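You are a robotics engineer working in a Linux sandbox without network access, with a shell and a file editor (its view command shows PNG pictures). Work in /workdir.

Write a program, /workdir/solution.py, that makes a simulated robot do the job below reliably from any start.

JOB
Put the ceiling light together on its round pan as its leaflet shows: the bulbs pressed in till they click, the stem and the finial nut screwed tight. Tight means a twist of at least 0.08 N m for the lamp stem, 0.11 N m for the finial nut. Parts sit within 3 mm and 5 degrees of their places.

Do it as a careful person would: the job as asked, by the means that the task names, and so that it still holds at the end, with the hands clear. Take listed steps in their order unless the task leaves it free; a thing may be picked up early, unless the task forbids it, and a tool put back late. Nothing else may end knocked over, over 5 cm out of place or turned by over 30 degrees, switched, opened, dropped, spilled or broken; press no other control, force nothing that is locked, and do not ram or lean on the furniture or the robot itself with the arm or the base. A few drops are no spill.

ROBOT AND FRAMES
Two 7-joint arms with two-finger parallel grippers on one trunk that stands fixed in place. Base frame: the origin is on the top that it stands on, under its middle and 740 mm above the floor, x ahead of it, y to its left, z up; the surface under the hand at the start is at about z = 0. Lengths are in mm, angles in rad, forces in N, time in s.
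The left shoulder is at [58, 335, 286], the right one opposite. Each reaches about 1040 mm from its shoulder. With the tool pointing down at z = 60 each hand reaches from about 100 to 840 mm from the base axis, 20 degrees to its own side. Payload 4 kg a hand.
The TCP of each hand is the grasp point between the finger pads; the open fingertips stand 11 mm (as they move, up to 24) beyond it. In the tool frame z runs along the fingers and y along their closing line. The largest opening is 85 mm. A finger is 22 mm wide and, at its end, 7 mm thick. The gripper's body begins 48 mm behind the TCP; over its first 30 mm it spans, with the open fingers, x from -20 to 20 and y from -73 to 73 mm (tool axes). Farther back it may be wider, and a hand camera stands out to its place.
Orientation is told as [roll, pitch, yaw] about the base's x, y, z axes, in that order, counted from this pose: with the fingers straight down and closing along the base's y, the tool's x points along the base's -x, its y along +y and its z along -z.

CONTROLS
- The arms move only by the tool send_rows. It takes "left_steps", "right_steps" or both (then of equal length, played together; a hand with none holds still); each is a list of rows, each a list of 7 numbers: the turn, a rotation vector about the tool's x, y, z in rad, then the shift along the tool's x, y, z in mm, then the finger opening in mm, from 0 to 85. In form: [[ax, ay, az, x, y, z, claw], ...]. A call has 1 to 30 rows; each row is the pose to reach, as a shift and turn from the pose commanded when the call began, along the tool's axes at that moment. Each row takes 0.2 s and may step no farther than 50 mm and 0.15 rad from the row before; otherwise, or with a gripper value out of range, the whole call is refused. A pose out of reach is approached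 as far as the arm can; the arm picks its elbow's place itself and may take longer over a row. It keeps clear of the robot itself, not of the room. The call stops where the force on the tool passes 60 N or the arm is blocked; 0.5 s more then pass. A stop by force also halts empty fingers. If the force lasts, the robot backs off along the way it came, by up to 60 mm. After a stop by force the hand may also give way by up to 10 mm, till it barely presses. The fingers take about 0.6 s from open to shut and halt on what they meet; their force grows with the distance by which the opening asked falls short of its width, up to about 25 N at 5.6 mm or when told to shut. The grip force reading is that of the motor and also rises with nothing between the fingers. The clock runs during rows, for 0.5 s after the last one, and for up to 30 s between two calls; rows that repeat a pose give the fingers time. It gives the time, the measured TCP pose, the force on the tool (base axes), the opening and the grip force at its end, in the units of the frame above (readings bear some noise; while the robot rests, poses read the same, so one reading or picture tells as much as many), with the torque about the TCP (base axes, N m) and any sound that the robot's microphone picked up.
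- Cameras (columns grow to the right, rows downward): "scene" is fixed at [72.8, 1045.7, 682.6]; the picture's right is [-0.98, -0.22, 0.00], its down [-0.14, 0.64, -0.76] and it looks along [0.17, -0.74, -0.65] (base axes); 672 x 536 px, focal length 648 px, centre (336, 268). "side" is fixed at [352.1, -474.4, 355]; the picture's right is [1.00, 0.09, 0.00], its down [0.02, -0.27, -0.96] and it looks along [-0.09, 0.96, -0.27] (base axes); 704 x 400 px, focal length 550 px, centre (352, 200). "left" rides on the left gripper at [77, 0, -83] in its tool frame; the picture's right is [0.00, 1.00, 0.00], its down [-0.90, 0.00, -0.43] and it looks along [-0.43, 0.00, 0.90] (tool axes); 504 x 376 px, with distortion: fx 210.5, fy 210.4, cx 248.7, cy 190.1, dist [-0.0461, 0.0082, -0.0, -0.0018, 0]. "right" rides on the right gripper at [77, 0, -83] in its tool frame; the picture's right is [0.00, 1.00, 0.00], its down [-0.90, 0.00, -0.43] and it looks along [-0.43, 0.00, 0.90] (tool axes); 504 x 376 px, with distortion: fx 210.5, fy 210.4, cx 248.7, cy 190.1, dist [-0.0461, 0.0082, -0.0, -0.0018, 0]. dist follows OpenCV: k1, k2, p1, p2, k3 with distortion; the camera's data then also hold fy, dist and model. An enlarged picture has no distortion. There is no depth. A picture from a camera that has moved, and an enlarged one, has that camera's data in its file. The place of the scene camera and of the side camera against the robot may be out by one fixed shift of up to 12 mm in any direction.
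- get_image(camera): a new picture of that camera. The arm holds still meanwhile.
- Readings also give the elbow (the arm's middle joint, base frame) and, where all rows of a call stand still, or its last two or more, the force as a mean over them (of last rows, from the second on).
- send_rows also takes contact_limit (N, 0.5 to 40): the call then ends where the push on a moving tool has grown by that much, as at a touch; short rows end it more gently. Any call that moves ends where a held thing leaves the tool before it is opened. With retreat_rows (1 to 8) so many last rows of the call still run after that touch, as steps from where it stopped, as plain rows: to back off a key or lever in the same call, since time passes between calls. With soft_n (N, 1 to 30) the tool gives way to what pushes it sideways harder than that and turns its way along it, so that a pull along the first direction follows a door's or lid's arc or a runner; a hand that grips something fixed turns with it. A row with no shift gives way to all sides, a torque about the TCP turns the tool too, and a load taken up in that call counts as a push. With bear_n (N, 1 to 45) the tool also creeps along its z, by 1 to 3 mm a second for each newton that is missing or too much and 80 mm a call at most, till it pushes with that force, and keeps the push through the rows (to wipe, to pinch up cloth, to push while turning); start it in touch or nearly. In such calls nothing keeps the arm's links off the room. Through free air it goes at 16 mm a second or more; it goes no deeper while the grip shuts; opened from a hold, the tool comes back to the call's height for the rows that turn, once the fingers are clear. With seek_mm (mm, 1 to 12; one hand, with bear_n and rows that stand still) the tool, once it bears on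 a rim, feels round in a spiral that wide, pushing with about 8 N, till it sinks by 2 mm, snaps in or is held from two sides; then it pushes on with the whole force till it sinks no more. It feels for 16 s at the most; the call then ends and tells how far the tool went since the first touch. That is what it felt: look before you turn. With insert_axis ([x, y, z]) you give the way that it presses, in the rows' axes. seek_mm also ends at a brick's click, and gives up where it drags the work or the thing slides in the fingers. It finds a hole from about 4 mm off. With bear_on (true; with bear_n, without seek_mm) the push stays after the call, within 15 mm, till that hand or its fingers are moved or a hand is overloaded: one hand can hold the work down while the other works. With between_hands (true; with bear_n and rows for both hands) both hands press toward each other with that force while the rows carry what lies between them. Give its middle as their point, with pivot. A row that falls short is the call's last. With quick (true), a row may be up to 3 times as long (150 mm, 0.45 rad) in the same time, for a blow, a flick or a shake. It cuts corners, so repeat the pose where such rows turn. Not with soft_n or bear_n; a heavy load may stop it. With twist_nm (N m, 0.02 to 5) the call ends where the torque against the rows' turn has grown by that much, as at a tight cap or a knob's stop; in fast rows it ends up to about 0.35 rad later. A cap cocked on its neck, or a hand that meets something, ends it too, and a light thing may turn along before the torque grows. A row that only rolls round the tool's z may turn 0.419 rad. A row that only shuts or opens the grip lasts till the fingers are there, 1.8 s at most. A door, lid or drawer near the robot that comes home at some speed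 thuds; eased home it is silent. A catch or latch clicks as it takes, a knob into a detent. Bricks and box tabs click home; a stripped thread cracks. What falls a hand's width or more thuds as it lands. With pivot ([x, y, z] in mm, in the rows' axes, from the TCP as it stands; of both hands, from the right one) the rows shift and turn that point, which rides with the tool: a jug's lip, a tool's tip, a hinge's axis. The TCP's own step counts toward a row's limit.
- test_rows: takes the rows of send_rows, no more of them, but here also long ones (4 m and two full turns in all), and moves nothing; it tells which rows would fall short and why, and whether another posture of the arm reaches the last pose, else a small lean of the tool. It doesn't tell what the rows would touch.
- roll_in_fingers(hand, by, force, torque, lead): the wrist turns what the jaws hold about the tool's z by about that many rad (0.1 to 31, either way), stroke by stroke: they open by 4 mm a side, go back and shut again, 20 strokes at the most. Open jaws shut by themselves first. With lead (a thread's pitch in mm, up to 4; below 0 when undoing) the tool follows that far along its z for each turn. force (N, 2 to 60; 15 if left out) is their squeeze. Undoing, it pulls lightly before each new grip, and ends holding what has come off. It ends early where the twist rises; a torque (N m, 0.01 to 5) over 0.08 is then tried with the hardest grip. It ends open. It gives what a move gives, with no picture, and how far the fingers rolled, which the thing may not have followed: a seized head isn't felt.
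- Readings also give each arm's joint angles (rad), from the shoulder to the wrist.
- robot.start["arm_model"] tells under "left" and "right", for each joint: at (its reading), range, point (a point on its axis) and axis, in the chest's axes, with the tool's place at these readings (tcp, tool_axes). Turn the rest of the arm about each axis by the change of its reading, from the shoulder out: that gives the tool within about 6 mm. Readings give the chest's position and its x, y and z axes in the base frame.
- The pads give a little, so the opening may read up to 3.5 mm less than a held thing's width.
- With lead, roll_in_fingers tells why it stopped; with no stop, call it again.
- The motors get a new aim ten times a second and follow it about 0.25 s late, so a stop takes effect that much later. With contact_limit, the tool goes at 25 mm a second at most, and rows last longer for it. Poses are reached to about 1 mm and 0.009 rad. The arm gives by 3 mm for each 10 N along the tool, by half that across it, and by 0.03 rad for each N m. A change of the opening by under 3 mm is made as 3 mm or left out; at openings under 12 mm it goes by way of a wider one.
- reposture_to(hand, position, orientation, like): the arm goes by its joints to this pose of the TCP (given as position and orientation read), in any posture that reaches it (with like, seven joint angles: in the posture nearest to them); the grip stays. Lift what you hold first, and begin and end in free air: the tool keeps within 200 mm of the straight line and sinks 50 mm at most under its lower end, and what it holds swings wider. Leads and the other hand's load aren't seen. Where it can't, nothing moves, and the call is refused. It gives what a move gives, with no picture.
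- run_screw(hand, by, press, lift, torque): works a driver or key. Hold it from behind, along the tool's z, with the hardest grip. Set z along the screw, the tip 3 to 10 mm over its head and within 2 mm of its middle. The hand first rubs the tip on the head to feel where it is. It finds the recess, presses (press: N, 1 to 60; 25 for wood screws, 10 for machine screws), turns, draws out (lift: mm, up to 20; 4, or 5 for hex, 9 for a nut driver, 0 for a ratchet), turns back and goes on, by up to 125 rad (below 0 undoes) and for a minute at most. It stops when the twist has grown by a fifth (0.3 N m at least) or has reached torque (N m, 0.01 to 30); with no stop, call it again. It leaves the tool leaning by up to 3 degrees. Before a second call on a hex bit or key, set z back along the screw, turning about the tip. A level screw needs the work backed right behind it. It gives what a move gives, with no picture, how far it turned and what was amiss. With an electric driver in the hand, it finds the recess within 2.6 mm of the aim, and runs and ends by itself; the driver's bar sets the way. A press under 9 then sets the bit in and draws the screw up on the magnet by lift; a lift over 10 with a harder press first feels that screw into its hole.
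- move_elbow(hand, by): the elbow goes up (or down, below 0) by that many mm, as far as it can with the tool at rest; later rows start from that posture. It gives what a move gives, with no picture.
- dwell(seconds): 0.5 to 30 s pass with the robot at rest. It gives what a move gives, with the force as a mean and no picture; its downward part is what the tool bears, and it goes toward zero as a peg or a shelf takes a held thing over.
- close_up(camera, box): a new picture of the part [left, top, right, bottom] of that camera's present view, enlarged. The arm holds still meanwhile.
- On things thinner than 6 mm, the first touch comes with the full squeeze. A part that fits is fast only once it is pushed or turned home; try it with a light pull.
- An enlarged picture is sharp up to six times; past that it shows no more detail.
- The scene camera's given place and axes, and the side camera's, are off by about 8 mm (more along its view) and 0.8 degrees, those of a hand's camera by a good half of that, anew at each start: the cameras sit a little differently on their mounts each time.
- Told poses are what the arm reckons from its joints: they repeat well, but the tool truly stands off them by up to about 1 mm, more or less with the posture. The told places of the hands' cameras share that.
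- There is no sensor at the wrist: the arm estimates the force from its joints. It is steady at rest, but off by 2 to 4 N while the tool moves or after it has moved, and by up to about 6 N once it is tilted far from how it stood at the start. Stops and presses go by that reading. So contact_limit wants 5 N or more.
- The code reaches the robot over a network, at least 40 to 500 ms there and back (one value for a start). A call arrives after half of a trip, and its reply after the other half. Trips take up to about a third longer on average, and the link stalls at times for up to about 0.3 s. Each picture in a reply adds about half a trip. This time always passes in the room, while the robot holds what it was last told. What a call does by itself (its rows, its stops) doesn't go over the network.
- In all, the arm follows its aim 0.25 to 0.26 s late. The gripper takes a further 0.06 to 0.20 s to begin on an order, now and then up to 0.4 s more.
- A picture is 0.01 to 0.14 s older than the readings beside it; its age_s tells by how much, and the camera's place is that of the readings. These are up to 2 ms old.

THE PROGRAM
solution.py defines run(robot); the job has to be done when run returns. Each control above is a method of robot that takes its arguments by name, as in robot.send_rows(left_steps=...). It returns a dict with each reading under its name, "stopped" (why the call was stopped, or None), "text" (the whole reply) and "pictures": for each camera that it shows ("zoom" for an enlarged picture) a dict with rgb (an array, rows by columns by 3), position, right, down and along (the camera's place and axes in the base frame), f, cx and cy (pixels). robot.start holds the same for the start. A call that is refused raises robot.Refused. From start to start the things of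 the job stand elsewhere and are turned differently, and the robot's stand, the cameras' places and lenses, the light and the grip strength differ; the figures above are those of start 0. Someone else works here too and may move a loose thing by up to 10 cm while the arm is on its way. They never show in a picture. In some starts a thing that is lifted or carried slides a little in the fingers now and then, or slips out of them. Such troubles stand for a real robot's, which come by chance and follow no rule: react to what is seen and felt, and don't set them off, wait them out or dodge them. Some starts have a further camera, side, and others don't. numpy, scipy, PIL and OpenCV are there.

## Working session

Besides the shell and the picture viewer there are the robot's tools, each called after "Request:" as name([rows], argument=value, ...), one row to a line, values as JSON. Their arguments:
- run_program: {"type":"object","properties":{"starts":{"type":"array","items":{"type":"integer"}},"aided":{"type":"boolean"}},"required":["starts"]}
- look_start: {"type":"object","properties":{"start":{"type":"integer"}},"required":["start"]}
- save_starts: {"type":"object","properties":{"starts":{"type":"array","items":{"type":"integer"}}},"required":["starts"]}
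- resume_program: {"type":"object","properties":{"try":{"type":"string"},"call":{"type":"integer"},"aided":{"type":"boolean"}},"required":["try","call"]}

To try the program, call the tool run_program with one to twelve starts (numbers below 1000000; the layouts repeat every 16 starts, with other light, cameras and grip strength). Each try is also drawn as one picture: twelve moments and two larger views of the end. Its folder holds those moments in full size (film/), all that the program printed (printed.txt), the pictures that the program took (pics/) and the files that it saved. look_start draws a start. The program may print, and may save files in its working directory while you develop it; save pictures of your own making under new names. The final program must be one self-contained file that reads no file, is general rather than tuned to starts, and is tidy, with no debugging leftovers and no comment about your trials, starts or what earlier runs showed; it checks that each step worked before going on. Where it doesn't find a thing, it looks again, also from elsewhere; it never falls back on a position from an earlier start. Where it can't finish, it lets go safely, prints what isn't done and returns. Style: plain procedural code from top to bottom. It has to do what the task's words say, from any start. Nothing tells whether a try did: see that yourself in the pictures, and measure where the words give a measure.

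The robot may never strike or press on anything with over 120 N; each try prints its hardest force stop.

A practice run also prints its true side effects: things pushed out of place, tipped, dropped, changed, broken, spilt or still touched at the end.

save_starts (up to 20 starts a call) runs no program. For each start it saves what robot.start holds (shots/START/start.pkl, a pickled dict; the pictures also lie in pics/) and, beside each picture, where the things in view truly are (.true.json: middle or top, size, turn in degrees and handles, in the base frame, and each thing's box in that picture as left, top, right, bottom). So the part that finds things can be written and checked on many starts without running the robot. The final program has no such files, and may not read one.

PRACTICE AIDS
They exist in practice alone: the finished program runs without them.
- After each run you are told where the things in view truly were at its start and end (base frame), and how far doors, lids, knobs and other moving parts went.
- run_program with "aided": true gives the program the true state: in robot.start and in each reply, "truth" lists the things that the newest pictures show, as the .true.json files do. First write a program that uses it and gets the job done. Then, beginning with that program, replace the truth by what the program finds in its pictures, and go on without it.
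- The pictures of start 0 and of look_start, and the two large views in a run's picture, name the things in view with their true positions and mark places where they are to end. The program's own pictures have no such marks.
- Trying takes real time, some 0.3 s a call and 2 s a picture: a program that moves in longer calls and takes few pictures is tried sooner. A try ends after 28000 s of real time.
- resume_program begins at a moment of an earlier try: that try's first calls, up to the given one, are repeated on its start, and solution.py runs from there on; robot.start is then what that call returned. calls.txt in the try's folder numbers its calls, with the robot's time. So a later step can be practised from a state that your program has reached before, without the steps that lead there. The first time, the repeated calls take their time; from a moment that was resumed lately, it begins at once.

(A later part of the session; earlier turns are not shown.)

```bash
cd /workdir && cat src/i_steps.py src/j_run.py
```

```text
# ---------------------------------------------------------------- getting about

def lift_needed(hand, poses, heights):
    """For each pose, how much higher the hand and its load must be to pass well clear of the heights."""
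    points = hand_points(CLAW[hand])
    if hand in LOAD:
        points = np.vstack([points, apply(LOAD[hand]["pose"], surface(PARTS[LOAD[hand]["kind"]]["profile"], 12))])
    return np.maximum(overlap(swollen(heights, 24), poses, points) + 25, 0)


def travel(robot, hand, goal):
    """Up, across and down to the goal, high enough to clear all that stands on the way."""
    start = AIM[hand]
    way = np.array([at_height(pose, 0) for pose in [start] + across(hand, start, goal)])
    z = max(start[2, 3], goal[2, 3], min(lift_needed(hand, way, np.maximum(heights_without(), 110)).max(), 330))
    sweep = abs(heading(goal[:3, 3] - shoulder(hand)) - heading(start[:3, 3] - shoulder(hand)))
    for leg in np.array_split(way[1:], 1 + int(sweep / 1.3)):
        poses = straight(AIM[hand], at_height(AIM[hand], z)) + [at_height(pose, z) for pose in leg]
        move(robot, hand, *[within_reach(hand, pose) for pose in poses])
        if abs(NOW[hand + "_joint angles"][2]) > 0.8:
            move(robot, hand, within_reach(hand, at_height(AIM[hand], max(z, 300))))
            unwind(robot, hand)
    move(robot, hand, *[within_reach(hand, pose) for pose in straight(AIM[hand], goal)])


def park(robot, hand):
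    rest = pointing_down(vec(260, 700 * SIDE[hand], 330), 0.9 * SIDE[hand])
    if norm(AIM[hand][:3, 3] - rest[:3, 3]) > 20:
        travel(robot, hand, rest)


def calibrate(robot, hand):
    for x, y in ((440, 200), (380, 330), (400, 50), (330, 480)):
        travel(robot, hand, pointing_down(vec(x, y * SIDE[hand], 270), 0.0, -0.55))
        if measure_mount(hand, gripper_pictures(robot, hand)):
            return park(robot, hand)
    raise Trouble(f"the {hand} camera couldn't make out its own fingers")


def survey(robot, shift):
    """Pictures of the whole table, taken by the empty hands."""
    views, hands = [], [hand for hand in HANDS if hand not in LOAD]
    for hand in HANDS:
        park(robot, hand)
    for hand in hands:
        ys = [680, 450, 225, 0, -225][:5 if len(hands) == 1 else 4 if hand == "left" else 3]
        for x, y in [(230, y) for y in ys] + [(480, y) for y in ys[::-1]]:
            travel(robot, hand, pointing_down(vec(x, y * SIDE[hand], 300) + shift, 0.0))
            views += [picture_of(robot, hand, box) for box in ((0, 0, 292, 218), (212, 0, 504, 218))]
        park(robot, hand)
    add_tints(views)
    return views


# ---------------------------------------------------------------- close looks

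def look_at(robot, hand, kind, pose):
    if kind == "dome":
        return look(robot, hand, apply(pose, length_of(kind) * EZ), 70)
    return look(robot, hand, middle(kind, pose), 20 + 1.2 * max(2 * radius_of(kind), length_of(kind) * (kind != "stem" or 0.7)))


def turned_about(pose, about, spin):
    return about @ frame(np.zeros(3), turn(spin)) @ inverse(about) @ pose


def glass_shows(view, pose):
    """How much yellower the picture is at a bulb's glass than at its cap."""
    cap, glass = np.log(sample(view["colour"], project(view, apply(pose, np.outer((17, 42), EZ)))) + 4) @ vec(0, 1, -1)
    return glass - cap


def sight_part(robot, hand, kind, pose):
    """The pose of a part that rests near the given one, from a close look."""
    view, outline_of, about = look_at(robot, hand, kind, pose), PARTS[kind]["outline"], frame(middle(kind, pose))
    wide, narrow, found = grid(steps(8, 0.8), steps(8, 0.8), [0]), grid(steps(4, 0.8), steps(4, 0.8), [0]), []
    if is_lying(pose):
        for end in (0, np.pi):
            start, _ = search_part([view], outline_of, [turned_about(pose, about, EZ * (end + a)) for a in steps(0.2, 0.05)], wide, 3.0)
            found.append(search_part([view], outline_of, [rolled(start, a) for a in all_round(24)[:12]], narrow, 3.0))
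        pose = max(found, key=lambda item: item[1] + (kind == "bulb") * glass_shows(view, item[0]))[0]
        about, shift, spin = levelled(pose) @ frame(length_of(kind) / 2 * EZ), (2, 1.5, 2), (0.03, 0.05, 0.1)
    else:
        pose, _ = search_part([view], outline_of, [rolled(pose, a) for a in steps(0.1 * (kind == "reflector"), 0.025)], wide, 3.0)
        about, shift, spin = frame(middle(kind, pose)), (2, 2, 1.5), (0.004, 0.004, 0.03)
    pose, share = fit_part([view], outline_of, pose, about, shift, spin)
    if share < 0.3:
        raise Trouble(f"the {kind} isn't where it was")
    return pose


def sight_load(robot, hand, viewer=None, rolls=(0,)):
    """Measures how the held part sits in the fingers; returns by how much it has tilted there.
    Its roll is measured where there are rolls to choose from. The other hand's camera tells only how it is turned."""
    load = LOAD[hand]
    view = look_at(robot, viewer or hand, load["kind"], AIM[hand] @ load["pose"])
    tool = AIM[hand]
    before = tool @ load["pose"]
    along = unit(np.cross(np.cross(tool[:3, 1], before[:3, 2]), tool[:3, 1]))
    pads = frame(apply(tool, 12 * EZ), np.array([np.cross(tool[:3, 1], along), tool[:3, 1], along]).T)

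    def beside_pads(eye):
        outline = PARTS[load["kind"]]["outline"](eye)
        x, y, z = apply(load["pose"], outline[:, :3]).T
        return outline[(abs(x) > 12) | (abs(y) < load["width"] / 2 - 1) | (z > tip_of(load["width"]) + 4)]

    shifts = grid(steps(6, 0.75), steps(3 * bool(viewer), 1), steps(6, 0.75)) @ pads[:3, :3].T
    slid, _ = search_part([view], beside_pads, [rolled(before, roll) for roll in rolls], shifts, 3.0)
    tilted, _ = search_part([view], beside_pads, [turned_about(slid, pads, a * EY) for a in steps(0.24, 0.04)], shifts, 3.0)
    spread = (1.5, 1.5 if viewer else 0.3, 1.5), (0.004, 0.02, 0.05 * (len(rolls) > 1))
    fits = [fit_part([view], beside_pads, start, pads, *spread) for start in (before, slid, tilted)]
    pose, share = fits[np.argmax([fits[0][1], fits[1][1] - 0.02, fits[2][1] - 0.06])]
    if share < 0.25:
        raise Trouble(f"the {load['kind']} can't be made out in the {hand} hand")
    if viewer:
        pose = shifted(pose, pads[:3, 3] - apply(pose @ inverse(before), pads[:3, 3]))
    load["pose"] = inverse(tool) @ pose
    return norm(np.cross(before[:3, 2], pose[:3, 2]))


def sight_lamp(robot, hand, spot):
    """Measures the pan's pose, most exactly about the spot (in the pan's frame)."""
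    pan, solids = ROOM["pan"], [("pan", np.eye(4))] + FITTED
    hiding = FITTED + [(LOAD[hand]["kind"], inverse(pan) @ told(hand) @ LOAD[hand]["pose"])] if hand in LOAD else FITTED
    views = [look(robot, hand, apply(pan, 0.6 * spot[2] * EZ), 230), look(robot, hand, apply(pan, spot), 110 - spot[2] / 2)]
    pan, _ = search_part(views[:1], lambda eye: seen_of(solids, hiding, eye), [rolled(pan, a) for a in steps(0.15, 0.025)],
                         grid(steps(10, 1), steps(10, 1), [0]))
    pan, share = fit_part(views[:1], lambda eye: seen_of(solids, hiding, eye), pan, pan, (2, 2, 1), (0, 0, 0.03), (4, 3, 2))
    if share < 0.3:
        ROOM["lost"] = True
        raise Trouble("the lamp isn't where it was")
    solids = [(kind, seat) for kind, seat in solids if kind in ("pan", "stem")]
    ROOM["pan"], _ = fit_part(views, lambda eye: seen_of(solids, hiding, eye), pan, pan, (1, 1, 0.5), (0, 0, 0.01), (6, 4, 3, 2))


# ---------------------------------------------------------------- taking and putting

def grip(robot, hand, kind, pose, width):
    """Shuts the fingers on the part, whose pose in the tool frame is given."""
    if not -5 < set_claw(robot, hand, 0) - width < 3:
        set_claw(robot, hand, min(85, width + 2 * PLAY))
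        raise Trouble(f"the {hand} hand didn't get hold of the {kind}")
    LOAD[hand] = {"kind": kind, "pose": pose, "width": opening(hand)}


def let_go(robot, hand, away):
    set_claw(robot, hand, min(85, LOAD.pop(hand)["width"] + PLAY + 1))
    move(robot, hand, *[within_reach(hand, pose) for pose in straight(AIM[hand], shifted(AIM[hand], away))])


def pick(robot, kind):
    """Takes up a part of that kind; returns the hand, and the spot to take it to first, if any."""
    for _ in range(3):
        plans = [(plan(thing), thing) for thing in LOOSE if thing["kind"] == kind]
        if not plans:
            raise Trouble(f"no {kind} was seen")
        (total, hand, hold, width, spot), thing = min(plans, key=lambda item: item[0][0])
        if total > 30:
            raise Trouble(f"neither hand can get at the {kind}")
        park(robot, OTHER[hand])
        set_claw(robot, hand, width + PLAY)
        travel(robot, hand, shifted(levelled(thing["pose"]) @ hold, 70 * EZ))
        before = thing["pose"]
        thing["pose"] = sight_part(robot, hand, kind, before)
        if norm(thing["pose"][:3, 3] - before[:3, 3]) < 6:
            break
    else:
        raise Trouble(f"the {kind} doesn't keep its place")
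    goal = levelled(thing["pose"]) @ hold
    move(robot, hand, within_reach(hand, shifted(goal, 65 * EZ)))
    short = feel(robot, hand, goal)
    MISSED.append(goal)
    if short > 4:
        raise Trouble(f"the {hand} hand met something on its way down to the {kind}")
    grip(robot, hand, kind, inverse(shifted(goal, short * EZ)) @ goal @ inverse(hold), width)
    MISSED.pop()
    LOOSE[:] = [other for other in LOOSE if other is not thing]
    move(robot, hand, shifted(AIM[hand], 45 * EZ))
    return hand, spot


def put_down(robot, hand, spot=None):
    """Sets the held part on the table: on the spot, or else where there is room."""
    load, heights = LOAD[hand], heights_without()
    spots = free_spots(load["kind"], AIM[hand] @ load["pose"], heights) if spot is None else [spot]
    spots = np.array([rolled(spot, a) for spot in spots for a in all_round(24 if is_lying(spot) else 1)])
    goals = spots @ inverse(load["pose"])
    best = np.argmin(cost(hand, goals, load["width"], heights) + 2.5 * norm(lean_and_twist(hand, goals)[0]))
    park(robot, OTHER[hand])
    travel(robot, hand, shifted(goals[best], 20 * EZ))
    feel(robot, hand, shifted(goals[best], -10 * EZ))
    let_go(robot, hand, 60 * EZ)
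    LOOSE.append({"kind": load["kind"], "pose": spots[best]})


def meeting_pose(hand):
    return pointing_down(vec(380, 0, 240), SIDE[hand] * np.pi / 2, np.pi / 4)


def hand_over(robot, giver):
    """Passes a part that was picked up lying to the other hand, which takes it along its axis."""
    taker, kind = OTHER[giver], LOAD[giver]["kind"]
    travel(robot, giver, meeting_pose(giver))
    sight_load(robot, giver, rolls=all_round(48)[:24 if kind == "bulb" else 1])
    tool, (grips, extra, widths) = AIM[giver], upright_grips(kind)
    held = tool @ LOAD[giver]["pose"]
    grips = shifted(grips, max(0, apply(inverse(held), apply(tool, 14 * EZ))[2] + 13 - PARTS[kind]["floor"]) * EZ)
    body = hand_points(widths[0] + 14)
    gaps = cKDTree(apply(tool, hand_points(widths[0]))).query([apply(pose, body[body[:, 2] < -10]) for pose in held @ grips])[0]
    total = seat_costs(taker, kind, grips, heights_without()).min(0) + extra + np.clip(20 - gaps.min(1), 0, None) / 2
    total += strain(taker, held @ grips, 0) + strain(taker, shifted(held @ grips, 70 * held[:3, 2]), 0)
    hold = grips[np.argmin(total + 0.2 * abs((held @ grips)[:, :3, 1] @ tool[:3, 1]))]
    set_claw(robot, taker, widths[0] + 14)
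    travel(robot, taker, shifted(held @ hold, 70 * held[:3, 2]))
    view, outline_of = look_at(robot, taker, kind, held), PARTS[kind]["outline"]
    seen, _ = search_part([view], outline_of, [held], grid(steps(5, 0.5), steps(5, 0.5), [0]) @ view["camera"][:3, :3].T, 3.0)
    seen, share = fit_part([view], outline_of, seen, seen @ frame(length_of(kind) / 2 * EZ), (1, 1, 1), (0, 0, 0))
    if share < 0.25:
        raise Trouble(f"the {taker} camera can't make out the {kind}")
    goal = seen @ hold
    move(robot, taker, shifted(goal, 35 * held[:3, 2]))
    short = feel(robot, taker, goal)
    if short > 4:
        raise Trouble(f"the hands didn't meet at the {kind}")
    grip(robot, taker, kind, inverse(shifted(hold, short * EZ)), widths[0])
    let_go(robot, giver, -60 * tool[:3, 2])
    sight_load(robot, taker, giver, rolls=steps(0.3 * (kind == "bulb"), 0.1))
    LOAD[taker]["shown"] = True
    park(robot, giver)


def show_load(robot, hand):
    """Holds a bulb out to the other hand's camera, since its own can't see the blade."""
    viewer = OTHER[hand]
    held = meeting_pose(viewer) @ inverse(next(lying_grips("bulb"))[0])
    poses = np.array([rolled(held, a) for a in all_round(24)]) @ inverse(LOAD[hand]["pose"])
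    travel(robot, hand, poses[np.argmin(strain(hand, poses, 0))])
    travel(robot, viewer, backed(meeting_pose(viewer), 60))
    sight_load(robot, hand, viewer, rolls=all_round(48)[:24])
    LOAD[hand]["shown"] = True
    park(robot, viewer)


# ---------------------------------------------------------------- fitting a part to the lamp

def hover(robot, hand, seat):
    """Brings the held part over its seat, and measures the pan and the part there."""
    load = LOAD[hand]
    kind, way = load["kind"], SEATS[load["kind"]]
    lookout = tool_for(hand, seat, way["look"])
    if way["aside"]:
        sides = np.array([shifted(lookout, aside * lookout[:3, 1]) for aside in (way["aside"], -way["aside"])])
        lifts = lift_needed(hand, sides, heights_without())
        sides = np.array([within_reach(hand, shifted(side, lift * EZ)) for side, lift in zip(sides, lifts)])
        lookout = sides[np.argmin(lifts / 50 - ease(hand, sides))]
    travel(robot, hand, lookout)
    sight_lamp(robot, hand, at_height(seat, 140 if way["look"] > 140 else SOCKET_TOP)[:3, 3])
    if way["aside"]:
        travel(robot, hand, tool_for(hand, seat, way["look"]))
    rolls = steps(0.1 * (kind == "reflector"), 0.05)
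    if sight_load(robot, hand, rolls=rolls) > 0.07 and kind == "bulb":
        raise Trouble("the bulb has moved in the fingers")
    if kind == "reflector":
        move(robot, hand, tool_for(hand, seat, way["entry"] + 4))
        sight_load(robot, hand, rolls=rolls)
        view = look(robot, hand, apply(ROOM["pan"], SOCKET_TOP * EZ), 200)
        ROOM["pan"], _ = fit_part([view], slots_outline, ROOM["pan"], ROOM["pan"], (1, 1, 0.5), (0, 0, 0.015), (4, 3, 2))


def tool_for(hand, seat, z):
    """The tool's pose with its load over the seat, at that height."""
    return ROOM["pan"] @ at_height(seat, z) @ inverse(LOAD[hand]["pose"])


def set_on_lamp(robot, hand, nudge):
    """Lowers the held part to its seat till it touches; returns the seat and how far above it the part is."""
    load = LOAD[hand]
    kind, way = load["kind"], SEATS[load["kind"]]
    totals = seat_costs(hand, kind, inverse(load["pose"])[None], heights_without())[:, 0]
    seat = seats(kind)[totals.argmin()]
    hover(robot, hand, seat)
    above, under = (tool_for(hand, shifted(seat, nudge), z) for z in (way["entry"] + 4, way["z"] - 6))
    move(robot, hand, within_reach(hand, at_height(above, AIM[hand][2, 3])), above)
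    return seat, feel(robot, hand, under) - 6


def press_home(robot, hand):
    for limit in (18, 26):
        if "snap" not in HEARD:
            feel(robot, hand, shifted(AIM[hand], -9 * EZ), limit)
    return "snap" in HEARD


def screw_tight(robot, hand, torque):
    """Screws the part that stands on its thread; tells whether the twist rose to the torque."""
    del LOAD[hand]
    for _ in range(4):
        reply = take_readings(robot.roll_in_fingers(hand=hand, by=12.0, force=20, torque=torque, lead=1.5))
        AIM[hand], CLAW[hand] = told(hand), opening(hand)
        if reply["stopped"]:
            return "torque asked" in reply["stopped"]
        move(robot, hand, pointing_down(vec(*ROOM["pan"][:2, 3], AIM[hand][2, 3]), heading(AIM[hand][:3, 0])))
    return False


def fit_load(robot, hand, attempt):
    """Puts the held part in its place on the lamp and makes sure of it; from the third attempt on it aims a little off."""
    kind = LOAD[hand]["kind"]
    park(robot, OTHER[hand])
    if not LOAD[hand].pop("shown", kind != "bulb"):
        show_load(robot, hand)
        del LOAD[hand]["shown"]
    HEARD.clear()
    seat, high = set_on_lamp(robot, hand, 0.7 * (attempt > 1) * level(2.2 * attempt))
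    if high > (6 if kind == "ring" else 3.5):
        raise Trouble(f"the {kind} didn't go down into its place")
    if kind == "bulb" and not press_home(robot, hand):
        raise Trouble("the bulb didn't click")
    if kind in SCREWED:
        if not screw_tight(robot, hand, {"stem": 0.15, "finial": 0.18}[kind]):
            raise Trouble(f"the {kind} didn't come tight")
        seat = at_height(seat, {"stem": 16, "finial": 134}[kind])
        move(robot, hand, within_reach(hand, shifted(AIM[hand], 70 * EZ)))
    else:
        let_go(robot, hand, 70 * EZ)
    FITTED.append((kind, seat))
    sight_lamp(robot, hand, seat[:3, 3])
    pose = sight_part(robot, hand, kind, ROOM["pan"] @ seat)
    print(kind, np.round(apply(inverse(ROOM["pan"] @ seat), pose[:3, 3]), 1))


# ---------------------------------------------------------------- the job

ORDER = ["reflector", "bulb", "bulb", "bulb", "stem", "dome", "ring", "finial"]


def begin(robot):
    take_readings(robot.start)
    for hand in HANDS:
        picture = robot.start["pictures"][hand]
        AIM[hand], CLAW[hand], MOUNT[hand] = told(hand), 85.0, CAMERA
        LENS[hand] = {"size": vec(*picture["rgb"].shape[1::-1]), "centre": vec(picture["cx"], picture["cy"]), "f": picture["f"]}


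def work(robot, setbacks):
    """Does the next thing that the job needs."""
    kind = ORDER[len(FITTED)]
    if not LOAD:
        hand, spot = pick(robot, kind)
        if spot is not None:
            put_down(robot, hand, spot)
        return
    (hand, load), = LOAD.items()
    if abs(load["pose"][2, 2]) < 0.4:
        hand_over(robot, hand)
    else:
        fit_load(robot, hand, setbacks)


def back_off(robot):
    """Draws both hands clear of the work, an empty one first."""
    if len(LOAD) > 1:
        giver = next(iter(LOAD))
        let_go(robot, giver, -60 * AIM[giver][:3, 2])
    for hand in sorted(HANDS, key=lambda hand: hand in LOAD):
        if hand not in LOAD and CLAW[hand] < 1:
            set_claw(robot, hand, 30)
        away = -AIM[hand][:3, 2] if hand not in LOAD and AIM[hand][2, 3] > 200 else EZ
        play(robot, hand, [within_reach(hand, pose) for pose in straight(AIM[hand], shifted(AIM[hand], 60 * away))])
        park(robot, hand)


def recover(robot, setbacks):
    """Backs off and looks at the table anew; a part that keeps giving trouble is put down to be taken afresh."""
    back_off(robot)
    if LOAD and setbacks % 4 == 0:
        put_down(robot, next(iter(LOAD)))
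    shift = 30 * level(2.2 * setbacks)
    if not LOAD:
        map_table(survey(robot, shift), ORDER[len(FITTED):])
    elif ROOM.pop("lost", False):
        find_pan(survey(robot, shift))


def run(robot):
    begin(robot)
    for hand in HANDS:
        park(robot, hand)
    for hand in HANDS:
        calibrate(robot, hand)
    map_table(survey(robot, np.zeros(3)), ORDER)
    assemble(robot)


def assemble(robot):
    setbacks, troubled = 0, False
    while len(FITTED) < len(ORDER) and setbacks < 6:
        done = len(FITTED)
        try:
            if troubled:
                recover(robot, setbacks)
            troubled = False
            work(robot, setbacks)
        except (Trouble, robot.Refused) as trouble:
            print(trouble)
            setbacks, troubled = setbacks + 1, True
        if len(FITTED) > done:
            setbacks = 0
    back_off(robot)
```

```bash
cd /workdir && ls runs | tail -12 && for s in 32 42; do echo ---- $s; grep -nE "^==|!!|high|plan |other arm|MAP" runs/026_start$s/log.txt | cut -c1-260 | head -70; done
```

```text
023_start39
023_start40
024_start36
025_start33
026_start32
026_start33
026_start34
026_start35
026_start37
026_start38
026_start39
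026_start42
---- 32
58:   MAP pan [238.0, 350.0, -0.0] [0.0, -0.0, -96.6] 
66:== pick ['reflector'] after call 89
67:   plan reflector [142.4, 122.7, 0.2] [-0.0, -0.0, 163.9]: cost 0.39 right width 29 spot None
79:== fit_load ['right'] after call 100
98:   high 0.6
104:== pick ['bulb'] after call 117
105:   plan bulb [295.9, 151.4, 9.4] [89.4, -0.8, -0.8]: cost 0.47 right width 21.0 spot None
106:   plan bulb [414.0, 474.4, 18.0] [6.5, 123.6, 124.7]: cost 3.61 left width 60.8 spot [154. -75.]
107:   plan bulb [506.3, 160.7, 9.6] [87.5, 22.3, 22.5]: cost 2.64 right width 21.0 spot [456.  45.]
116:== hand_over ['right'] after call 125
141:== fit_load ['left'] after call 143
152:   high 7.0
153:!! TROUBLE in fit_load: the bulb didn't go down into its place
154:== recover [] after call 150
161:== fit_load ['left'] after call 156
185:   high 1.7
192:== pick ['bulb'] after call 179
193:   plan bulb [414.0, 474.4, 18.0] [6.5, 123.6, 124.7]: cost 3.61 left width 60.8 spot [154. -75.]
194:   plan bulb [506.3, 160.7, 9.6] [87.5, 22.3, 22.5]: cost 2.64 right width 21.0 spot [456.  45.]
207:== put_down ['right'] after call 191
213:== pick ['bulb'] after call 196
214:   plan bulb [414.0, 474.4, 18.0] [6.5, 123.6, 124.7]: cost 3.61 left width 60.8 spot [154. -75.]
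215:   plan bulb [456.3, 45.2, 10.5] [80.9, -46.7, -46.7]: cost 0.06 left width 21.0 spot None
231:== hand_over ['left'] after call 211
255:== fit_load ['right'] after call 228
266:   high 1.9
274:== pick ['bulb'] after call 242
275:   plan bulb [414.0, 474.4, 18.0] [6.5, 123.6, 124.7]: cost 3.92 left width 60.8 spot [154. -75.]
289:== put_down ['left'] after call 255
296:== pick ['bulb'] after call 261
297:   plan bulb [153.7, -75.2, 10.5] [52.4, 90.7, 90.7]: cost 0.38 left width 21.0 spot None
304:!! TROUBLE in sight_part: the bulb isn't where it was
305:== recover [] after call 267
351:   MAP pan [237.4, 350.9, 0.0] [0.0, -0.0, -96.1] 
357:== pick ['bulb'] after call 340
358:   plan bulb [83.9, -81.4, 9.9] [66.4, 73.6, 73.6]: cost 2.93 left width 21.0 spot [195. -86.]
368:== put_down ['left'] after call 349
374:== pick ['bulb'] after call 354
375:   plan bulb [195.2, -86.3, 10.5] [29.6, -110.4, -110.4]: cost 0.33 left width 21.0 spot None
385:== hand_over ['left'] after call 363
411:== fit_load ['right'] after call 382
413:   #384 675.3 send r [193.0, 342.3, 250.9] [0.0, 0.13, -2.99] w20.8 F[0.4, 1.4, -0.3] q3 0.5 q7 -1.2  {'right hand out of reach, approached as far as the arm can': 'row 1 (row 1: the arm would meet the other arm; short by 41.0 mm and 0.0 rad)'}
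414:!! TROUBLE in hover: the right arm stopped on its way: row 1 (row 1: the arm would meet the other arm; short by 41.0 mm and 0.0 rad)
415:== recover [] after call 384
423:!! REFUSED #392 reposture_to: it found no way there; nothing moved
425:== fit_load ['right'] after call 393
451:   high 23.4
452:!! TROUBLE in fit_load: the bulb didn't go down into its place
453:== recover [] after call 412
463:== fit_load ['right'] after call 421
478:   #433 782.6 send r [190.9, 351.4, 248.8] [0.01, 0.25, -2.45] w20.4 F[0.9, -0.1, 0.8] q3 0.3 q7 -0.7  {'right hand out of reach, approached as far as the arm can': 'row 1 (row 1: the arm would meet the other arm; short by 38.0 mm and 0.0 rad)'}
479:!! TROUBLE in hover: the right arm stopped on its way: row 1 (row 1: the arm would meet the other arm; short by 38.0 mm and 0.0 rad)
480:== recover [] after call 433
488:!! REFUSED #441 reposture_to: it found no way there; nothing moved
490:== put_down ['right'] after call 442
539:   MAP pan [237.4, 350.8, 0.3] [0.0, -0.0, -96.0] 
545:== pick ['bulb'] after call 518
546:   plan bulb [351.8, 259.4, 10.4] [23.6, 114.9, 114.2]: cost 1.10 left width 21.0 spot None
556:== hand_over ['left'] after call 527
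581:== fit_load ['right'] after call 545
592:   high 8.6
593:!! TROUBLE in fit_load: the bulb didn't go down into its place
594:== recover [] after call 552
602:== fit_load ['right'] after call 559
626:   high 2.4
634:== pick ['stem'] after call 583
635:   plan stem [419.5, 375.4, 6.9] [0.0, 0.0, -0.0]: cost 3.97 left width 22.5 spot [330. 160.]
650:== put_down ['left'] after call 597
656:== pick ['stem'] after call 602
657:   plan stem [330.0, 160.0, 0.0] [0.0, 0.0, -30.0]: cost 1.46 right width 22.5 spot None
---- 42
58:   MAP pan [224.3, 466.4, 0.2] [-0.0, 0.0, 175.3] 
67:== pick ['reflector'] after call 89
68:   plan reflector [260.7, 209.2, 0.5] [-0.0, 0.0, -6.5]: cost 0.72 left width 29 spot None
78:== fit_load ['left'] after call 98
98:   high 22.1
99:!! TROUBLE in fit_load: the reflector didn't go down into its place
100:== recover [] after call 111
107:== fit_load ['left'] after call 117
126:   high 0.2
132:== pick ['bulb'] after call 134
133:   plan bulb [411.7, 703.0, 10.9] [29.9, -110.2, -110.2]: cost 1.15 left width 21.0 spot None
134:   plan bulb [449.5, 193.1, 10.8] [71.2, 66.0, 66.1]: cost 0.33 right width 21.0 spot None
135:   plan bulb [586.1, 292.0, 9.3] [74.0, 56.9, 58.9]: cost 4.54 left width 60.8 spot [154.  55.]
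147:== hand_over ['right'] after call 145
173:== fit_load ['left'] after call 164
185:   high 10.8
186:!! TROUBLE in fit_load: the bulb didn't go down into its place
187:== recover [] after call 172
194:== fit_load ['left'] after call 178
219:   high 1.2
226:== pick ['bulb'] after call 202
227:   plan bulb [411.7, 703.0, 10.9] [29.9, -110.2, -110.2]: cost 1.15 left width 21.0 spot None
228:   plan bulb [586.1, 292.0, 9.3] [74.0, 56.9, 58.9]: cost 4.63 left width 60.8 spot [154.  55.]
238:== hand_over ['left'] after call 211
263:== fit_load ['right'] after call 229
265:   #231 407.9 send r [258.8, 439.9, 252.7] [-0.0, 0.42, -2.19] w20.9 F[0.8, -1.2, 0.1] q3 0.2 q7 -0.4  {'right hand out of reach, approached as far as the arm can': 'row 1 (row 1: the arm would meet the other arm; short by 39.0 mm and 0.0 rad)'}
266:!! TROUBLE in hover: the right arm stopped on its way: row 1 (row 1: the arm would meet the other arm; short by 39.0 mm and 0.0 rad)
267:== recover [] after call 231
275:!! REFUSED #239 reposture_to: it found no way there; nothing moved
277:== fit_load ['right'] after call 240
303:   high 2.8
311:== pick ['bulb'] after call 266
312:   plan bulb [586.1, 292.0, 9.3] [74.0, 56.9, 58.9]: cost 5.07 left width 60.8 spot [154.  55.]
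327:== put_down ['left'] after call 280
333:== pick ['bulb'] after call 285
334:   plan bulb [153.7, 55.2, 10.5] [80.9, 46.7, 46.7]: cost 0.81 right width 21.0 spot None
350:== hand_over ['right'] after call 300
379:== fit_load ['left'] after call 322
391:   high 1.8
398:== pick ['stem'] after call 336
399:   plan stem [469.9, 477.2, 6.1] [-0.0, 0.0, 20.3]: cost 1.15 left width 22.5 spot None
409:== fit_load ['left'] after call 345
420:   high 1.1
428:== pick ['dome'] after call 359
429:   plan dome [197.0, 746.1, 0.2] [-0.0, -0.0, -0.0]: cost 0.21 left width 39 spot None
439:== fit_load ['left'] after call 368
454:   high 0.3
460:== pick ['ring'] after call 384
461:   plan ring [450.3, 610.8, 0.1] [-0.0, -0.0, 0.0]: cost 0.01 left width 42 spot None
471:== fit_load ['left'] after call 393
482:   high 1.4
488:== pick ['finial'] after call 405
489:   plan finial [416.9, 420.3, 12.5] [31.9, -108.4, -108.9]: cost 2.93 left width 23.0 spot [337. 130.]
498:== put_down ['left'] after call 413
504:== pick ['finial'] after call 418
505:   plan finial [336.9, 130.2, 12.6] [52.4, -90.7, -90.7]: cost 0.08 right width 23.0 spot None
521:== hand_over ['right'] after call 433
547:== fit_load ['left'] after call 452
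559:   high 0.6
```

```bash
cd /workdir && sed -n 116,192p runs/026_start32/log.txt | cut -c1-220; sed -n 411,480p runs/026_start32/log.txt | cut -c1-220
```

```text
== hand_over ['right'] after call 125
   #126 205.5 send r [372.2, 14.3, 239.7] [-0.27, -0.66, 1.98] w21.2 F[-1.7, -0.2, 1.2] q3 -0.2 q7 -1.0  
   #127 206.7 send r [380.4, 0.5, 239.9] [0.0, -0.79, 1.57] w21.2 F[0.5, -0.7, 0.0] q3 -0.1 q7 -1.1  
   #128 207.5 send r [380.5, 0.7, 240.0] [-0.0, -0.79, 1.57] w21.2 F[0.6, -0.7, 0.1] q3 -0.1 q7 -1.1  
      fit f129_014_sight_load share 0.56 [380.9, -5.9, 216.0] [1.5, -70.4, -165.4] moved [0.3, -2.1, 1.4]
      fit f129_015_sight_load share 0.75 [381.0, -3.1, 215.5] [-38.0, -28.8, -67.5] moved [0.4, 0.7, -0.1]
      fit f129_016_sight_load share 0.75 [381.0, -3.1, 215.5] [-38.0, -28.8, -67.5] moved [0.4, 0.7, -0.1]
      rel [19.8, -0.4, 15.0] [117.7, -20.1, -117.9] tilt 1.1
   #130 209.9 send l [260.3, 699.4, 329.2] [0.01, 0.0, -2.24] w35.6 F[2.1, -1.5, 1.7] q3 0.6 q7 0.3  
   #131 212.9 send l [324.3, 377.1, 330.4] [0.32, -0.32, -2.46] w35.6 F[4.1, 0.3, 1.8] q3 0.4 q7 -0.1  
   #132 215.7 send l [382.0, 87.7, 331.4] [0.74, -0.47, -2.79] w35.6 F[3.7, 0.0, 0.2] q3 0.1 q7 -0.2  
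   #133 216.4 send l [379.3, 88.1, 306.5] [0.74, -0.48, -2.78] w35.6 F[3.6, -0.7, 2.6] q3 0.1 q7 -0.1  
      fit f134_017_hand_over share 0.80 [380.6, -2.8, 215.3] [-38.0, -28.8, -67.5] moved [-0.1, -0.0, 0.1]
   #135 217.4 send l [380.4, 63.5, 282.6] [0.74, -0.48, -2.78] w35.6 F[2.3, -0.6, 3.0] q3 0.0 q7 -0.1  
   #136 220.4 send{'contact_limit': 6} l [381.2, 38.5, 257.3] [0.74, -0.48, -2.78] w35.6 F[3.4, 0.4, 2.9] q3 -0.0 q7 -0.0  
   #137 221.8 send l [381.1, 38.8, 257.3] [0.74, -0.48, -2.78] w20.8 F[3.0, 0.7, 3.0] q3 -0.0 q7 -0.0  
   #138 222.9 send r [380.5, 0.5, 240.0] [-0.0, -0.79, 1.57] w29.6 F[0.8, -1.3, 0.8] q3 -0.1 q7 -1.1  
   #139 223.9 send r [380.6, -42.1, 282.8] [-0.0, -0.79, 1.57] w29.6 F[1.2, -1.7, 1.0] q3 -0.1 q7 -1.2  
      fit f140_018_sight_load share 0.75 [380.7, -4.0, 215.6] [-38.3, -29.0, -68.3] moved [0.1, -1.1, 0.3]
      fit f140_019_sight_load share 0.75 [380.7, -4.0, 215.6] [-38.3, -29.0, -68.4] moved [-0.1, -3.5, 1.5]
      fit f140_020_sight_load share 0.75 [380.7, -4.0, 215.6] [-38.3, -29.0, -68.4] moved [-0.1, -3.5, 1.5]
      rel [6.0, 0.0, 58.8] [-105.4, -139.4, 6.0] tilt 0.4
   #141 228.9 send r [318.9, -383.5, 330.6] [-0.14, -0.35, 1.94] w29.6 F[-0.3, 0.2, 1.6] q3 0.3 q7 -0.6  
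   #142 232.3 send r [261.2, -699.7, 330.9] [0.0, -0.01, 2.24] w29.6 F[-0.3, 0.4, -0.9] q3 0.5 q7 0.3  
   #143 233.1 send r [261.4, -699.2, 330.7] [0.01, -0.0, 2.24] w29.6 F[-0.1, 0.9, -0.9] q3 0.5 q7 0.3  
== fit_load ['left'] after call 143
   #144 237.6 send l [264.3, 383.9, 257.5] [0.0, -0.11, -2.98] w20.8 F[1.6, -3.2, 1.3] q3 0.2 q7 0.1  
   #145 238.9 send l [264.3, 383.8, 121.7] [0.0, -0.11, -2.98] w20.8 F[1.2, -2.6, 3.5] q3 0.2 q7 0.1  
      fit f146_021_sight_lamp share 0.81 [238.0, 349.9, 0.3] [-0.0, -0.0, -96.7] moved [-0.3, -0.3, -0.1]
      fit f147_022_sight_lamp share 0.59 [238.0, 349.9, 0.3] [-0.0, -0.0, -96.7] moved [-0.0, -0.0, -0.0]
      fit f148_023_sight_load share 0.85 [263.4, 383.8, 63.2] [0.2, -0.2, -96.6] moved [-0.1, -0.0, -0.3]
      fit f148_024_sight_load share 0.85 [263.4, 383.8, 63.2] [0.2, -0.2, -96.6] moved [-0.1, -0.0, -0.3]
      fit f148_025_sight_load share 0.85 [263.4, 383.8, 63.2] [0.2, -0.2, -96.6] moved [-0.1, -0.0, -0.3]
      rel [5.9, 0.0, 59.0] [-105.3, -139.2, 6.2] tilt 0.2
   #149 240.8 send l [264.8, 383.8, 93.6] [-0.0, -0.12, -2.98] w20.8 F[2.8, -1.1, 0.7] q3 0.2 q7 0.2  
   #150 242.3 send{'contact_limit': 6} l [265.0, 383.8, 85.3] [-0.0, -0.12, -2.98] w20.8 F[1.6, -2.0, 1.6] q3 0.2 q7 0.2 stopped in row 5 (left hand): touch 
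   high 7.0
!! TROUBLE in fit_load: the bulb didn't go down into its place
== recover [] after call 150
   #151 243.3 send r [262.1, -698.5, 391.3] [0.01, -0.0, 2.24] w29.6 F[0.3, 1.9, -0.1] q3 0.5 q7 0.3  
   #152 244.8 send r [262.1, -698.7, 390.7] [0.0, -0.0, 2.24] w29.6 F[0.2, 1.9, 0.3] q3 0.5 q7 0.3  
   #153 245.7 send r [261.1, -699.2, 330.6] [0.0, -0.01, 2.24] w29.6 F[0.7, 1.7, 0.0] q3 0.5 q7 0.3  
   #154 246.7 send l [264.6, 384.5, 146.6] [-0.0, -0.12, -2.98] w20.8 F[2.5, -0.5, 0.3] q3 0.2 q7 0.1  
   #155 250.5 send l [259.4, 701.1, 329.9] [0.0, -0.0, -2.24] w20.8 F[1.5, -1.1, -0.4] q3 0.7 q7 0.4  
   #156 251.3 send l [259.5, 701.2, 330.0] [0.0, 0.0, -2.24] w20.8 F[1.5, -1.3, 0.2] q3 0.7 q7 0.4  
== fit_load ['left'] after call 156
   #157 254.2 send l [320.1, 369.6, 331.3] [0.35, -0.05, -3.12] w20.8 F[2.0, 0.3, 0.3] q3 0.3 q7 0.5  
   #158 257.2 send l [381.4, 38.4, 332.5] [0.59, 0.42, 2.47] w20.8 F[1.4, 0.2, 1.8] q3 -0.1 q7 0.9  
   #159 258.1 send l [381.4, 38.9, 258.5] [0.59, 0.42, 2.47] w20.8 F[3.3, 0.8, 2.7] q3 -0.0 q7 1.1  
   #160 261.9 send r [323.6, -357.8, 331.5] [-0.14, -0.38, 1.95] w29.6 F[0.3, -0.1, 1.5] q3 0.3 q7 -0.6  
   #161 265.3 send r [380.8, -41.3, 330.1] [0.01, -0.79, 1.56] w29.6 F[-0.5, -1.3, 0.4] q3 -0.1 q7 -1.3  
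   #162 266.3 send r [380.6, -41.2, 283.1] [0.01, -0.79, 1.57] w29.6 F[0.3, 0.8, -0.6] q3 -0.1 q7 -1.2  
      fit f163_026_sight_load share 0.78 [380.9, -4.5, 215.1] [-18.3, -55.3, -134.8] moved [0.9, -0.4, 0.7]
      fit f163_027_sight_load share 0.69 [380.7, -3.8, 214.8] [-44.5, 1.0, 1.1] moved [0.0, -0.7, 0.4]
      fit f163_028_sight_load share 0.71 [380.8, -3.6, 214.8] [-44.3, 1.0, 1.2] moved [0.5, -3.9, 1.5]
      rel [5.6, -0.1, 59.1] [-112.8, -133.9, 6.2] tilt 0.4
   #164 272.1 send r [318.1, -383.3, 331.8] [-0.13, -0.36, 1.94] w29.6 F[0.6, 1.8, 1.2] q3 0.3 q7 -0.6  
   #165 276.1 send r [259.4, -699.4, 333.1] [0.0, 0.0, 2.24] w29.6 F[0.5, 2.1, 0.4] q3 0.5 q7 0.3  
   #166 276.8 send r [260.8, -699.5, 329.7] [0.0, 0.0, 2.24] w29.6 F[1.1, 0.5, -0.8] q3 0.5 q7 0.3  
   #167 280.3 send l [264.3, 385.8, 258.0] [0.01, -0.11, -3.08] w20.8 F[2.2, -1.1, -0.1] q3 0.2 q7 0.2  
   #168 281.7 send l [264.3, 385.6, 122.6] [0.0, -0.11, -3.09] w20.8 F[3.2, -0.9, 1.4] q3 0.2 q7 0.3  
      fit f169_029_sight_lamp share 0.79 [237.1, 350.2, -0.0] [-0.0, -0.0, -96.2] moved [0.1, 0.3, -0.3]
      fit f170_030_sight_lamp share 0.53 [237.2, 350.2, -0.0] [-0.0, -0.0, -96.2] moved [0.0, 0.0, -0.0]
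      fit f171_031_sight_load share 0.95 [263.9, 385.4, 61.4] [0.8, -0.9, -96.7] moved [0.7, -0.0, -2.5]
      fit f171_032_sight_load share 0.95 [263.9, 385.4, 61.3] [0.9, -0.9, -96.7] moved [0.6, -0.0, 0.4]
      fit f171_033_sight_load share 0.95 [263.9, 385.4, 61.3] [0.9, -0.9, -96.7] moved [0.6, -0.0, 0.4]
      rel [6.6, -0.0, 61.5] [-112.3, -133.3, 7.1] tilt 0.9
   #172 283.6 send l [264.3, 384.8, 95.1] [-0.0, -0.13, -3.07] w20.8 F[1.4, -0.9, 1.3] q3 0.2 q7 0.3  
   #173 285.6 send{'contact_limit': 6} l [264.6, 384.8, 82.2] [-0.0, -0.13, -3.07] w20.8 F[3.2, -1.3, 1.6] q3 0.2 q7 0.3 stopped in row 7 (left hand): touch 
   high 1.7
   #174 286.8 send{'contact_limit': 18} l [264.3, 384.7, 81.0] [-0.0, -0.13, -3.07] w20.8 F[2.4, -0.5, -0.8] q3 0.2 q7 0.3 stopped in row 3 (left hand): touch {'heard': 'snap'}
   #175 288.0 send l [264.3, 384.7, 81.0] [-0.0, -0.13, -3.07] w29.6 F[2.9, -0.5, 0.6] q3 0.2 q7 0.3  
   #176 288.9 send l [263.8, 385.1, 151.6] [-0.0, -0.12, -3.07] w29.6 F[2.8, -0.3, -0.8] q3 0.2 q7 0.2  
      fit f177_034_sight_lamp share 0.91 [237.3, 350.4, -0.1] [-0.0, -0.0, -96.1] moved [0.1, 0.2, -0.1]
      fit f178_035_sight_lamp share 0.55 [237.3, 350.4, -0.1] [-0.0, -0.0, -96.1] moved [0.0, 0.0, 0.0]
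      fit f179_036_sight_part share 0.88 [262.6, 385.1, 19.7] [0.0, 0.0, -96.1] moved [0.7, -0.2, 1.0]
== pick ['bulb'] after call 179
== fit_load ['right'] after call 382
   #383 674.5 send r [193.8, 341.5, 253.0] [0.0, 0.13, -2.99] w20.8 F[0.5, 1.5, 1.0] q3 0.5 q7 -1.2  
   #384 675.3 send r [193.0, 342.3, 250.9] [0.0, 0.13, -2.99] w20.8 F[0.4, 1.4, -0.3] q3 0.5 q7 -1.2  {'right hand out of reach, approached as far as the arm can': 'row 1 (row 1: the arm would meet the other arm; short b
!! TROUBLE in hover: the right arm stopped on its way: row 1 (row 1: the arm would meet the other arm; short by 41.0 mm and 0.0 rad)
== recover [] after call 384
   #385 676.3 send l [260.2, 700.3, 390.2] [0.0, 0.0, -2.24] w28.4 F[1.6, -1.3, -0.3] q3 0.0 q7 0.2  
   #386 677.7 send l [260.1, 700.2, 389.9] [0.0, -0.0, -2.24] w28.4 F[1.6, -1.3, 0.2] q3 0.0 q7 0.2  
   #387 678.7 send l [259.7, 699.5, 329.9] [0.0, -0.0, -2.24] w28.4 F[1.2, -2.3, 2.8] q3 0.1 q7 0.2  
   #388 679.8 send r [189.4, 315.2, 309.8] [0.0, 0.13, -2.99] w20.8 F[-0.1, 2.0, 0.2] q3 0.5 q7 -1.1  
   #389 683.6 send r [272.0, -178.8, 329.3] [-0.0, 0.06, -3.01] w20.8 F[1.7, 1.8, -0.2] q3 0.7 q7 -0.8  
   #390 688.5 send r [261.1, -699.4, 329.3] [0.0, -0.0, 2.24] w20.8 F[-0.9, 1.6, 0.6] q3 1.4 q7 -0.6  
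   #391 689.3 send r [261.2, -699.4, 329.3] [0.0, -0.0, 2.24] w20.8 F[-0.6, 1.7, 0.4] q3 1.4 q7 -0.6  
!! REFUSED #392 reposture_to: it found no way there; nothing moved
   #393 690.2 send r [261.2, -699.4, 329.3] [0.0, -0.0, 2.24] w20.8 F[-0.8, 1.9, 0.3] q3 1.4 q7 -0.6  
== fit_load ['right'] after call 393
   #394 693.8 send r [321.2, -370.2, 329.4] [-0.44, 0.02, 3.08] w20.8 F[-0.3, 0.7, -0.3] q3 1.1 q7 -0.5  
   #395 694.6 send r [321.2, -370.2, 329.4] [-0.44, 0.02, 3.08] w20.8 F[-0.3, 0.8, -0.3] q3 1.1 q7 -0.5  
   #396 700.4 repo r [319.6, -370.0, 329.9] [-0.44, 0.02, 3.08] w20.8 F[-0.2, 0.7, -0.4] q3 0.2 q7 0.6  
   #397 703.3 send r [379.2, -40.2, 330.0] [-0.67, 0.62, -2.62] w20.4 F[0.0, -0.1, 0.4] q3 -0.1 q7 1.2  
   #398 705.1 send r [380.1, -39.5, 258.2] [-0.66, 0.62, -2.61] w20.4 F[1.0, 0.1, 0.4] q3 -0.2 q7 1.5  
   #399 708.9 send l [322.3, 359.0, 329.9] [0.14, -0.38, -1.95] w28.4 F[2.9, 1.9, 0.9] q3 -0.1 q7 -0.6  
   #400 712.4 send l [379.6, 42.4, 329.8] [-0.0, -0.78, -1.57] w28.4 F[3.5, -0.6, 0.5] q3 -0.5 q7 -1.4  
   #401 713.4 send l [379.5, 42.4, 282.2] [-0.0, -0.78, -1.57] w28.4 F[5.4, -0.6, 3.2] q3 -0.5 q7 -1.3  
      fit f402_065_sight_load share 0.55 [378.1, 4.3, 216.1] [30.7, -46.2, 112.6] moved [-1.9, 0.2, 1.6]
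      fit f402_066_sight_load share 0.73 [377.5, 9.5, 206.8] [6.3, 57.8, -149.3] moved [-1.0, 5.2, 0.7]
      fit f402_067_sight_load share 0.72 [377.5, 9.4, 206.8] [6.5, 57.7, -148.9] moved [0.9, 3.1, 1.3]
      rel [-9.8, 0.8, 60.6] [-36.7, 165.0, -3.8] tilt 4.3
   #403 719.4 send l [315.9, 383.3, 329.6] [0.14, -0.36, -1.94] w28.4 F[2.6, -2.0, -0.1] q3 -0.1 q7 -0.6  
   #404 722.7 send l [256.5, 699.4, 328.8] [0.0, 0.0, -2.24] w28.4 F[0.7, -0.3, 0.3] q3 0.1 q7 0.2  
   #405 723.5 send l [260.8, 699.9, 330.5] [0.0, 0.0, -2.24] w28.4 F[0.8, -0.9, 1.2] q3 0.1 q7 0.2  
   #406 727.2 send r [195.0, 353.5, 257.7] [-0.01, 0.2, -1.24] w20.4 F[0.4, 2.1, -0.1] q3 -0.1 q7 0.5  
   #407 728.6 send r [194.6, 352.8, 123.8] [-0.0, 0.2, -1.24] w20.4 F[-0.4, 0.8, -0.9] q3 -0.1 q7 0.6  
      fit f408_068_sight_lamp share 0.63 [236.9, 349.9, 0.2] [0.0, -0.0, -96.1] moved [0.5, -0.0, 0.1]
      fit f409_069_sight_lamp share 0.47 [236.8, 349.8, -0.2] [-0.0, -0.0, -96.1] moved [-0.1, -0.1, -0.3]
      fit f410_070_sight_load share 0.66 [193.9, 356.5, 62.0] [0.6, 0.5, -96.2] moved [-0.4, 1.5, -0.3]
      fit f410_071_sight_load share 0.71 [193.8, 356.6, 62.8] [0.2, 0.3, -96.2] moved [-0.0, 0.2, -0.2]
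      fit f410_072_sight_load share 0.75 [194.1, 354.3, 56.0] [-0.8, -1.4, -96.2] moved [-1.4, 2.9, -7.7]
      rel [-8.0, 0.9, 60.4] [-36.7, 165.3, -3.9] tilt 0.3
   #411 731.0 send r [193.7, 353.5, 102.7] [-0.0, 0.2, -1.24] w20.4 F[-0.8, 0.2, 10.5] q3 -0.1 q7 0.6  
   #412 732.2 send{'contact_limit': 6} r [193.9, 353.3, 102.8] [-0.0, 0.19, -1.24] w20.4 F[-0.3, 0.6, 1.5] q3 -0.1 q7 0.6 stopped in row 3 (right hand): touch 
   high 23.4
!! TROUBLE in fit_load: the bulb didn't go down into its place
== recover [] after call 412
   #413 733.3 send l [260.2, 699.5, 390.4] [0.0, 0.0, -2.24] w28.4 F[1.1, 0.1, 1.3] q3 0.1 q7 0.2  
   #414 734.8 send l [260.3, 699.4, 390.0] [0.0, 0.0, -2.24] w28.4 F[1.1, -0.1, 1.7] q3 0.1 q7 0.2  
   #415 735.7 send l [260.9, 699.9, 330.8] [0.0, 0.0, -2.24] w28.4 F[3.0, 0.0, 1.0] q3 0.1 q7 0.2  
   #416 736.7 send r [194.5, 352.4, 162.0] [-0.0, 0.19, -1.24] w20.4 F[-0.5, -0.5, -1.5] q3 -0.1 q7 0.6  
   #417 741.2 send r [249.9, -152.9, 330.9] [-0.06, 0.06, -2.04] w20.4 F[0.0, 2.4, 1.0] q3 0.1 q7 0.5  
   #418 746.4 send r [261.0, -701.5, 332.5] [0.0, 0.0, 2.24] w20.4 F[-0.7, 0.8, -1.7] q3 1.1 q7 0.5  
   #419 747.2 send r [261.4, -700.7, 330.1] [0.0, 0.0, 2.24] w20.4 F[0.5, 2.3, -0.1] q3 1.1 q7 0.5  
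   #420 750.6 repo r [261.8, -701.5, 330.3] [0.0, 0.0, 2.24] w20.4 F[0.6, 1.8, -1.4] q3 0.0 q7 0.2  
   #421 751.4 send r [260.5, -699.7, 330.1] [0.0, 0.0, 2.24] w20.4 F[0.6, 1.3, -1.0] q3 0.0 q7 0.2  
== fit_load ['right'] after call 421
   #422 754.7 send r [318.7, -371.0, 330.3] [-0.46, 0.03, 3.01] w20.4 F[0.0, -1.1, 0.0] q3 -0.2 q7 0.6  
   #423 757.3 send r [376.0, -40.5, 329.9] [-0.73, 0.62, -2.74] w20.4 F[0.1, -1.1, 0.8] q3 -0.7 q7 1.2  
   #424 758.3 send r [376.2, -40.7, 256.4] [-0.73, 0.62, -2.75] w20.4 F[0.1, 0.1, 0.7] q3 -0.7 q7 1.5  
   #425 762.1 send l [322.1, 358.2, 331.1] [0.15, -0.37, -1.95] w28.4 F[3.3, 0.6, 0.0] q3 -0.1 q7 -0.6  
   #426 765.5 send l [378.8, 41.5, 330.7] [-0.0, -0.78, -1.57] w28.4 F[4.2, -1.6, 0.2] q3 -0.5 q7 -1.4  
   #427 766.5 send l [379.6, 41.4, 282.7] [0.0, -0.79, -1.58] w28.4 F[2.9, -1.3, 2.0] q3 -0.5 q7 -1.2  
      fit f428_073_sight_load share 0.31 [378.1, 5.5, 214.4] [2.3, 59.9, -154.4] moved [-1.9, 1.3, -0.1]
      fit f428_074_sight_load share 0.53 [374.7, 3.1, 213.7] [29.9, 38.0, -89.2] moved [-0.7, 2.8, 0.9]
      fit f428_075_sight_load share 0.50 [374.8, 3.2, 213.7] [30.2, 37.8, -88.5] moved [0.1, 4.9, 1.7]
      rel [-11.3, -1.4, 59.7] [62.9, 154.1, 8.7] tilt 3.7
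   #429 772.4 send l [316.6, 383.3, 330.7] [0.14, -0.35, -1.94] w28.4 F[3.8, -3.0, 0.3] q3 -0.1 q7 -0.6  
   #430 775.9 send l [258.1, 699.7, 331.9] [0.0, 0.0, -2.24] w28.4 F[2.3, -1.4, 0.9] q3 0.1 q7 0.2  
   #431 776.7 send l [258.2, 699.5, 331.8] [0.0, 0.01, -2.24] w28.4 F[2.4, -1.3, 0.9] q3 0.1 q7 0.2  
   #432 781.1 send r [191.4, 350.0, 255.8] [0.01, 0.25, -2.45] w20.4 F[-0.6, 1.3, -0.7] q3 0.3 q7 -0.7  
   #433 782.6 send r [190.9, 351.4, 248.8] [0.01, 0.25, -2.45] w20.4 F[0.9, -0.1, 0.8] q3 0.3 q7 -0.7  {'right hand out of reach, approached as far as the arm can': 'row 1 (row 1: the arm would meet the other arm; short 
!! TROUBLE in hover: the right arm stopped on its way: row 1 (row 1: the arm would meet the other arm; short by 38.0 mm and 0.0 rad)
== recover [] after call 433
```

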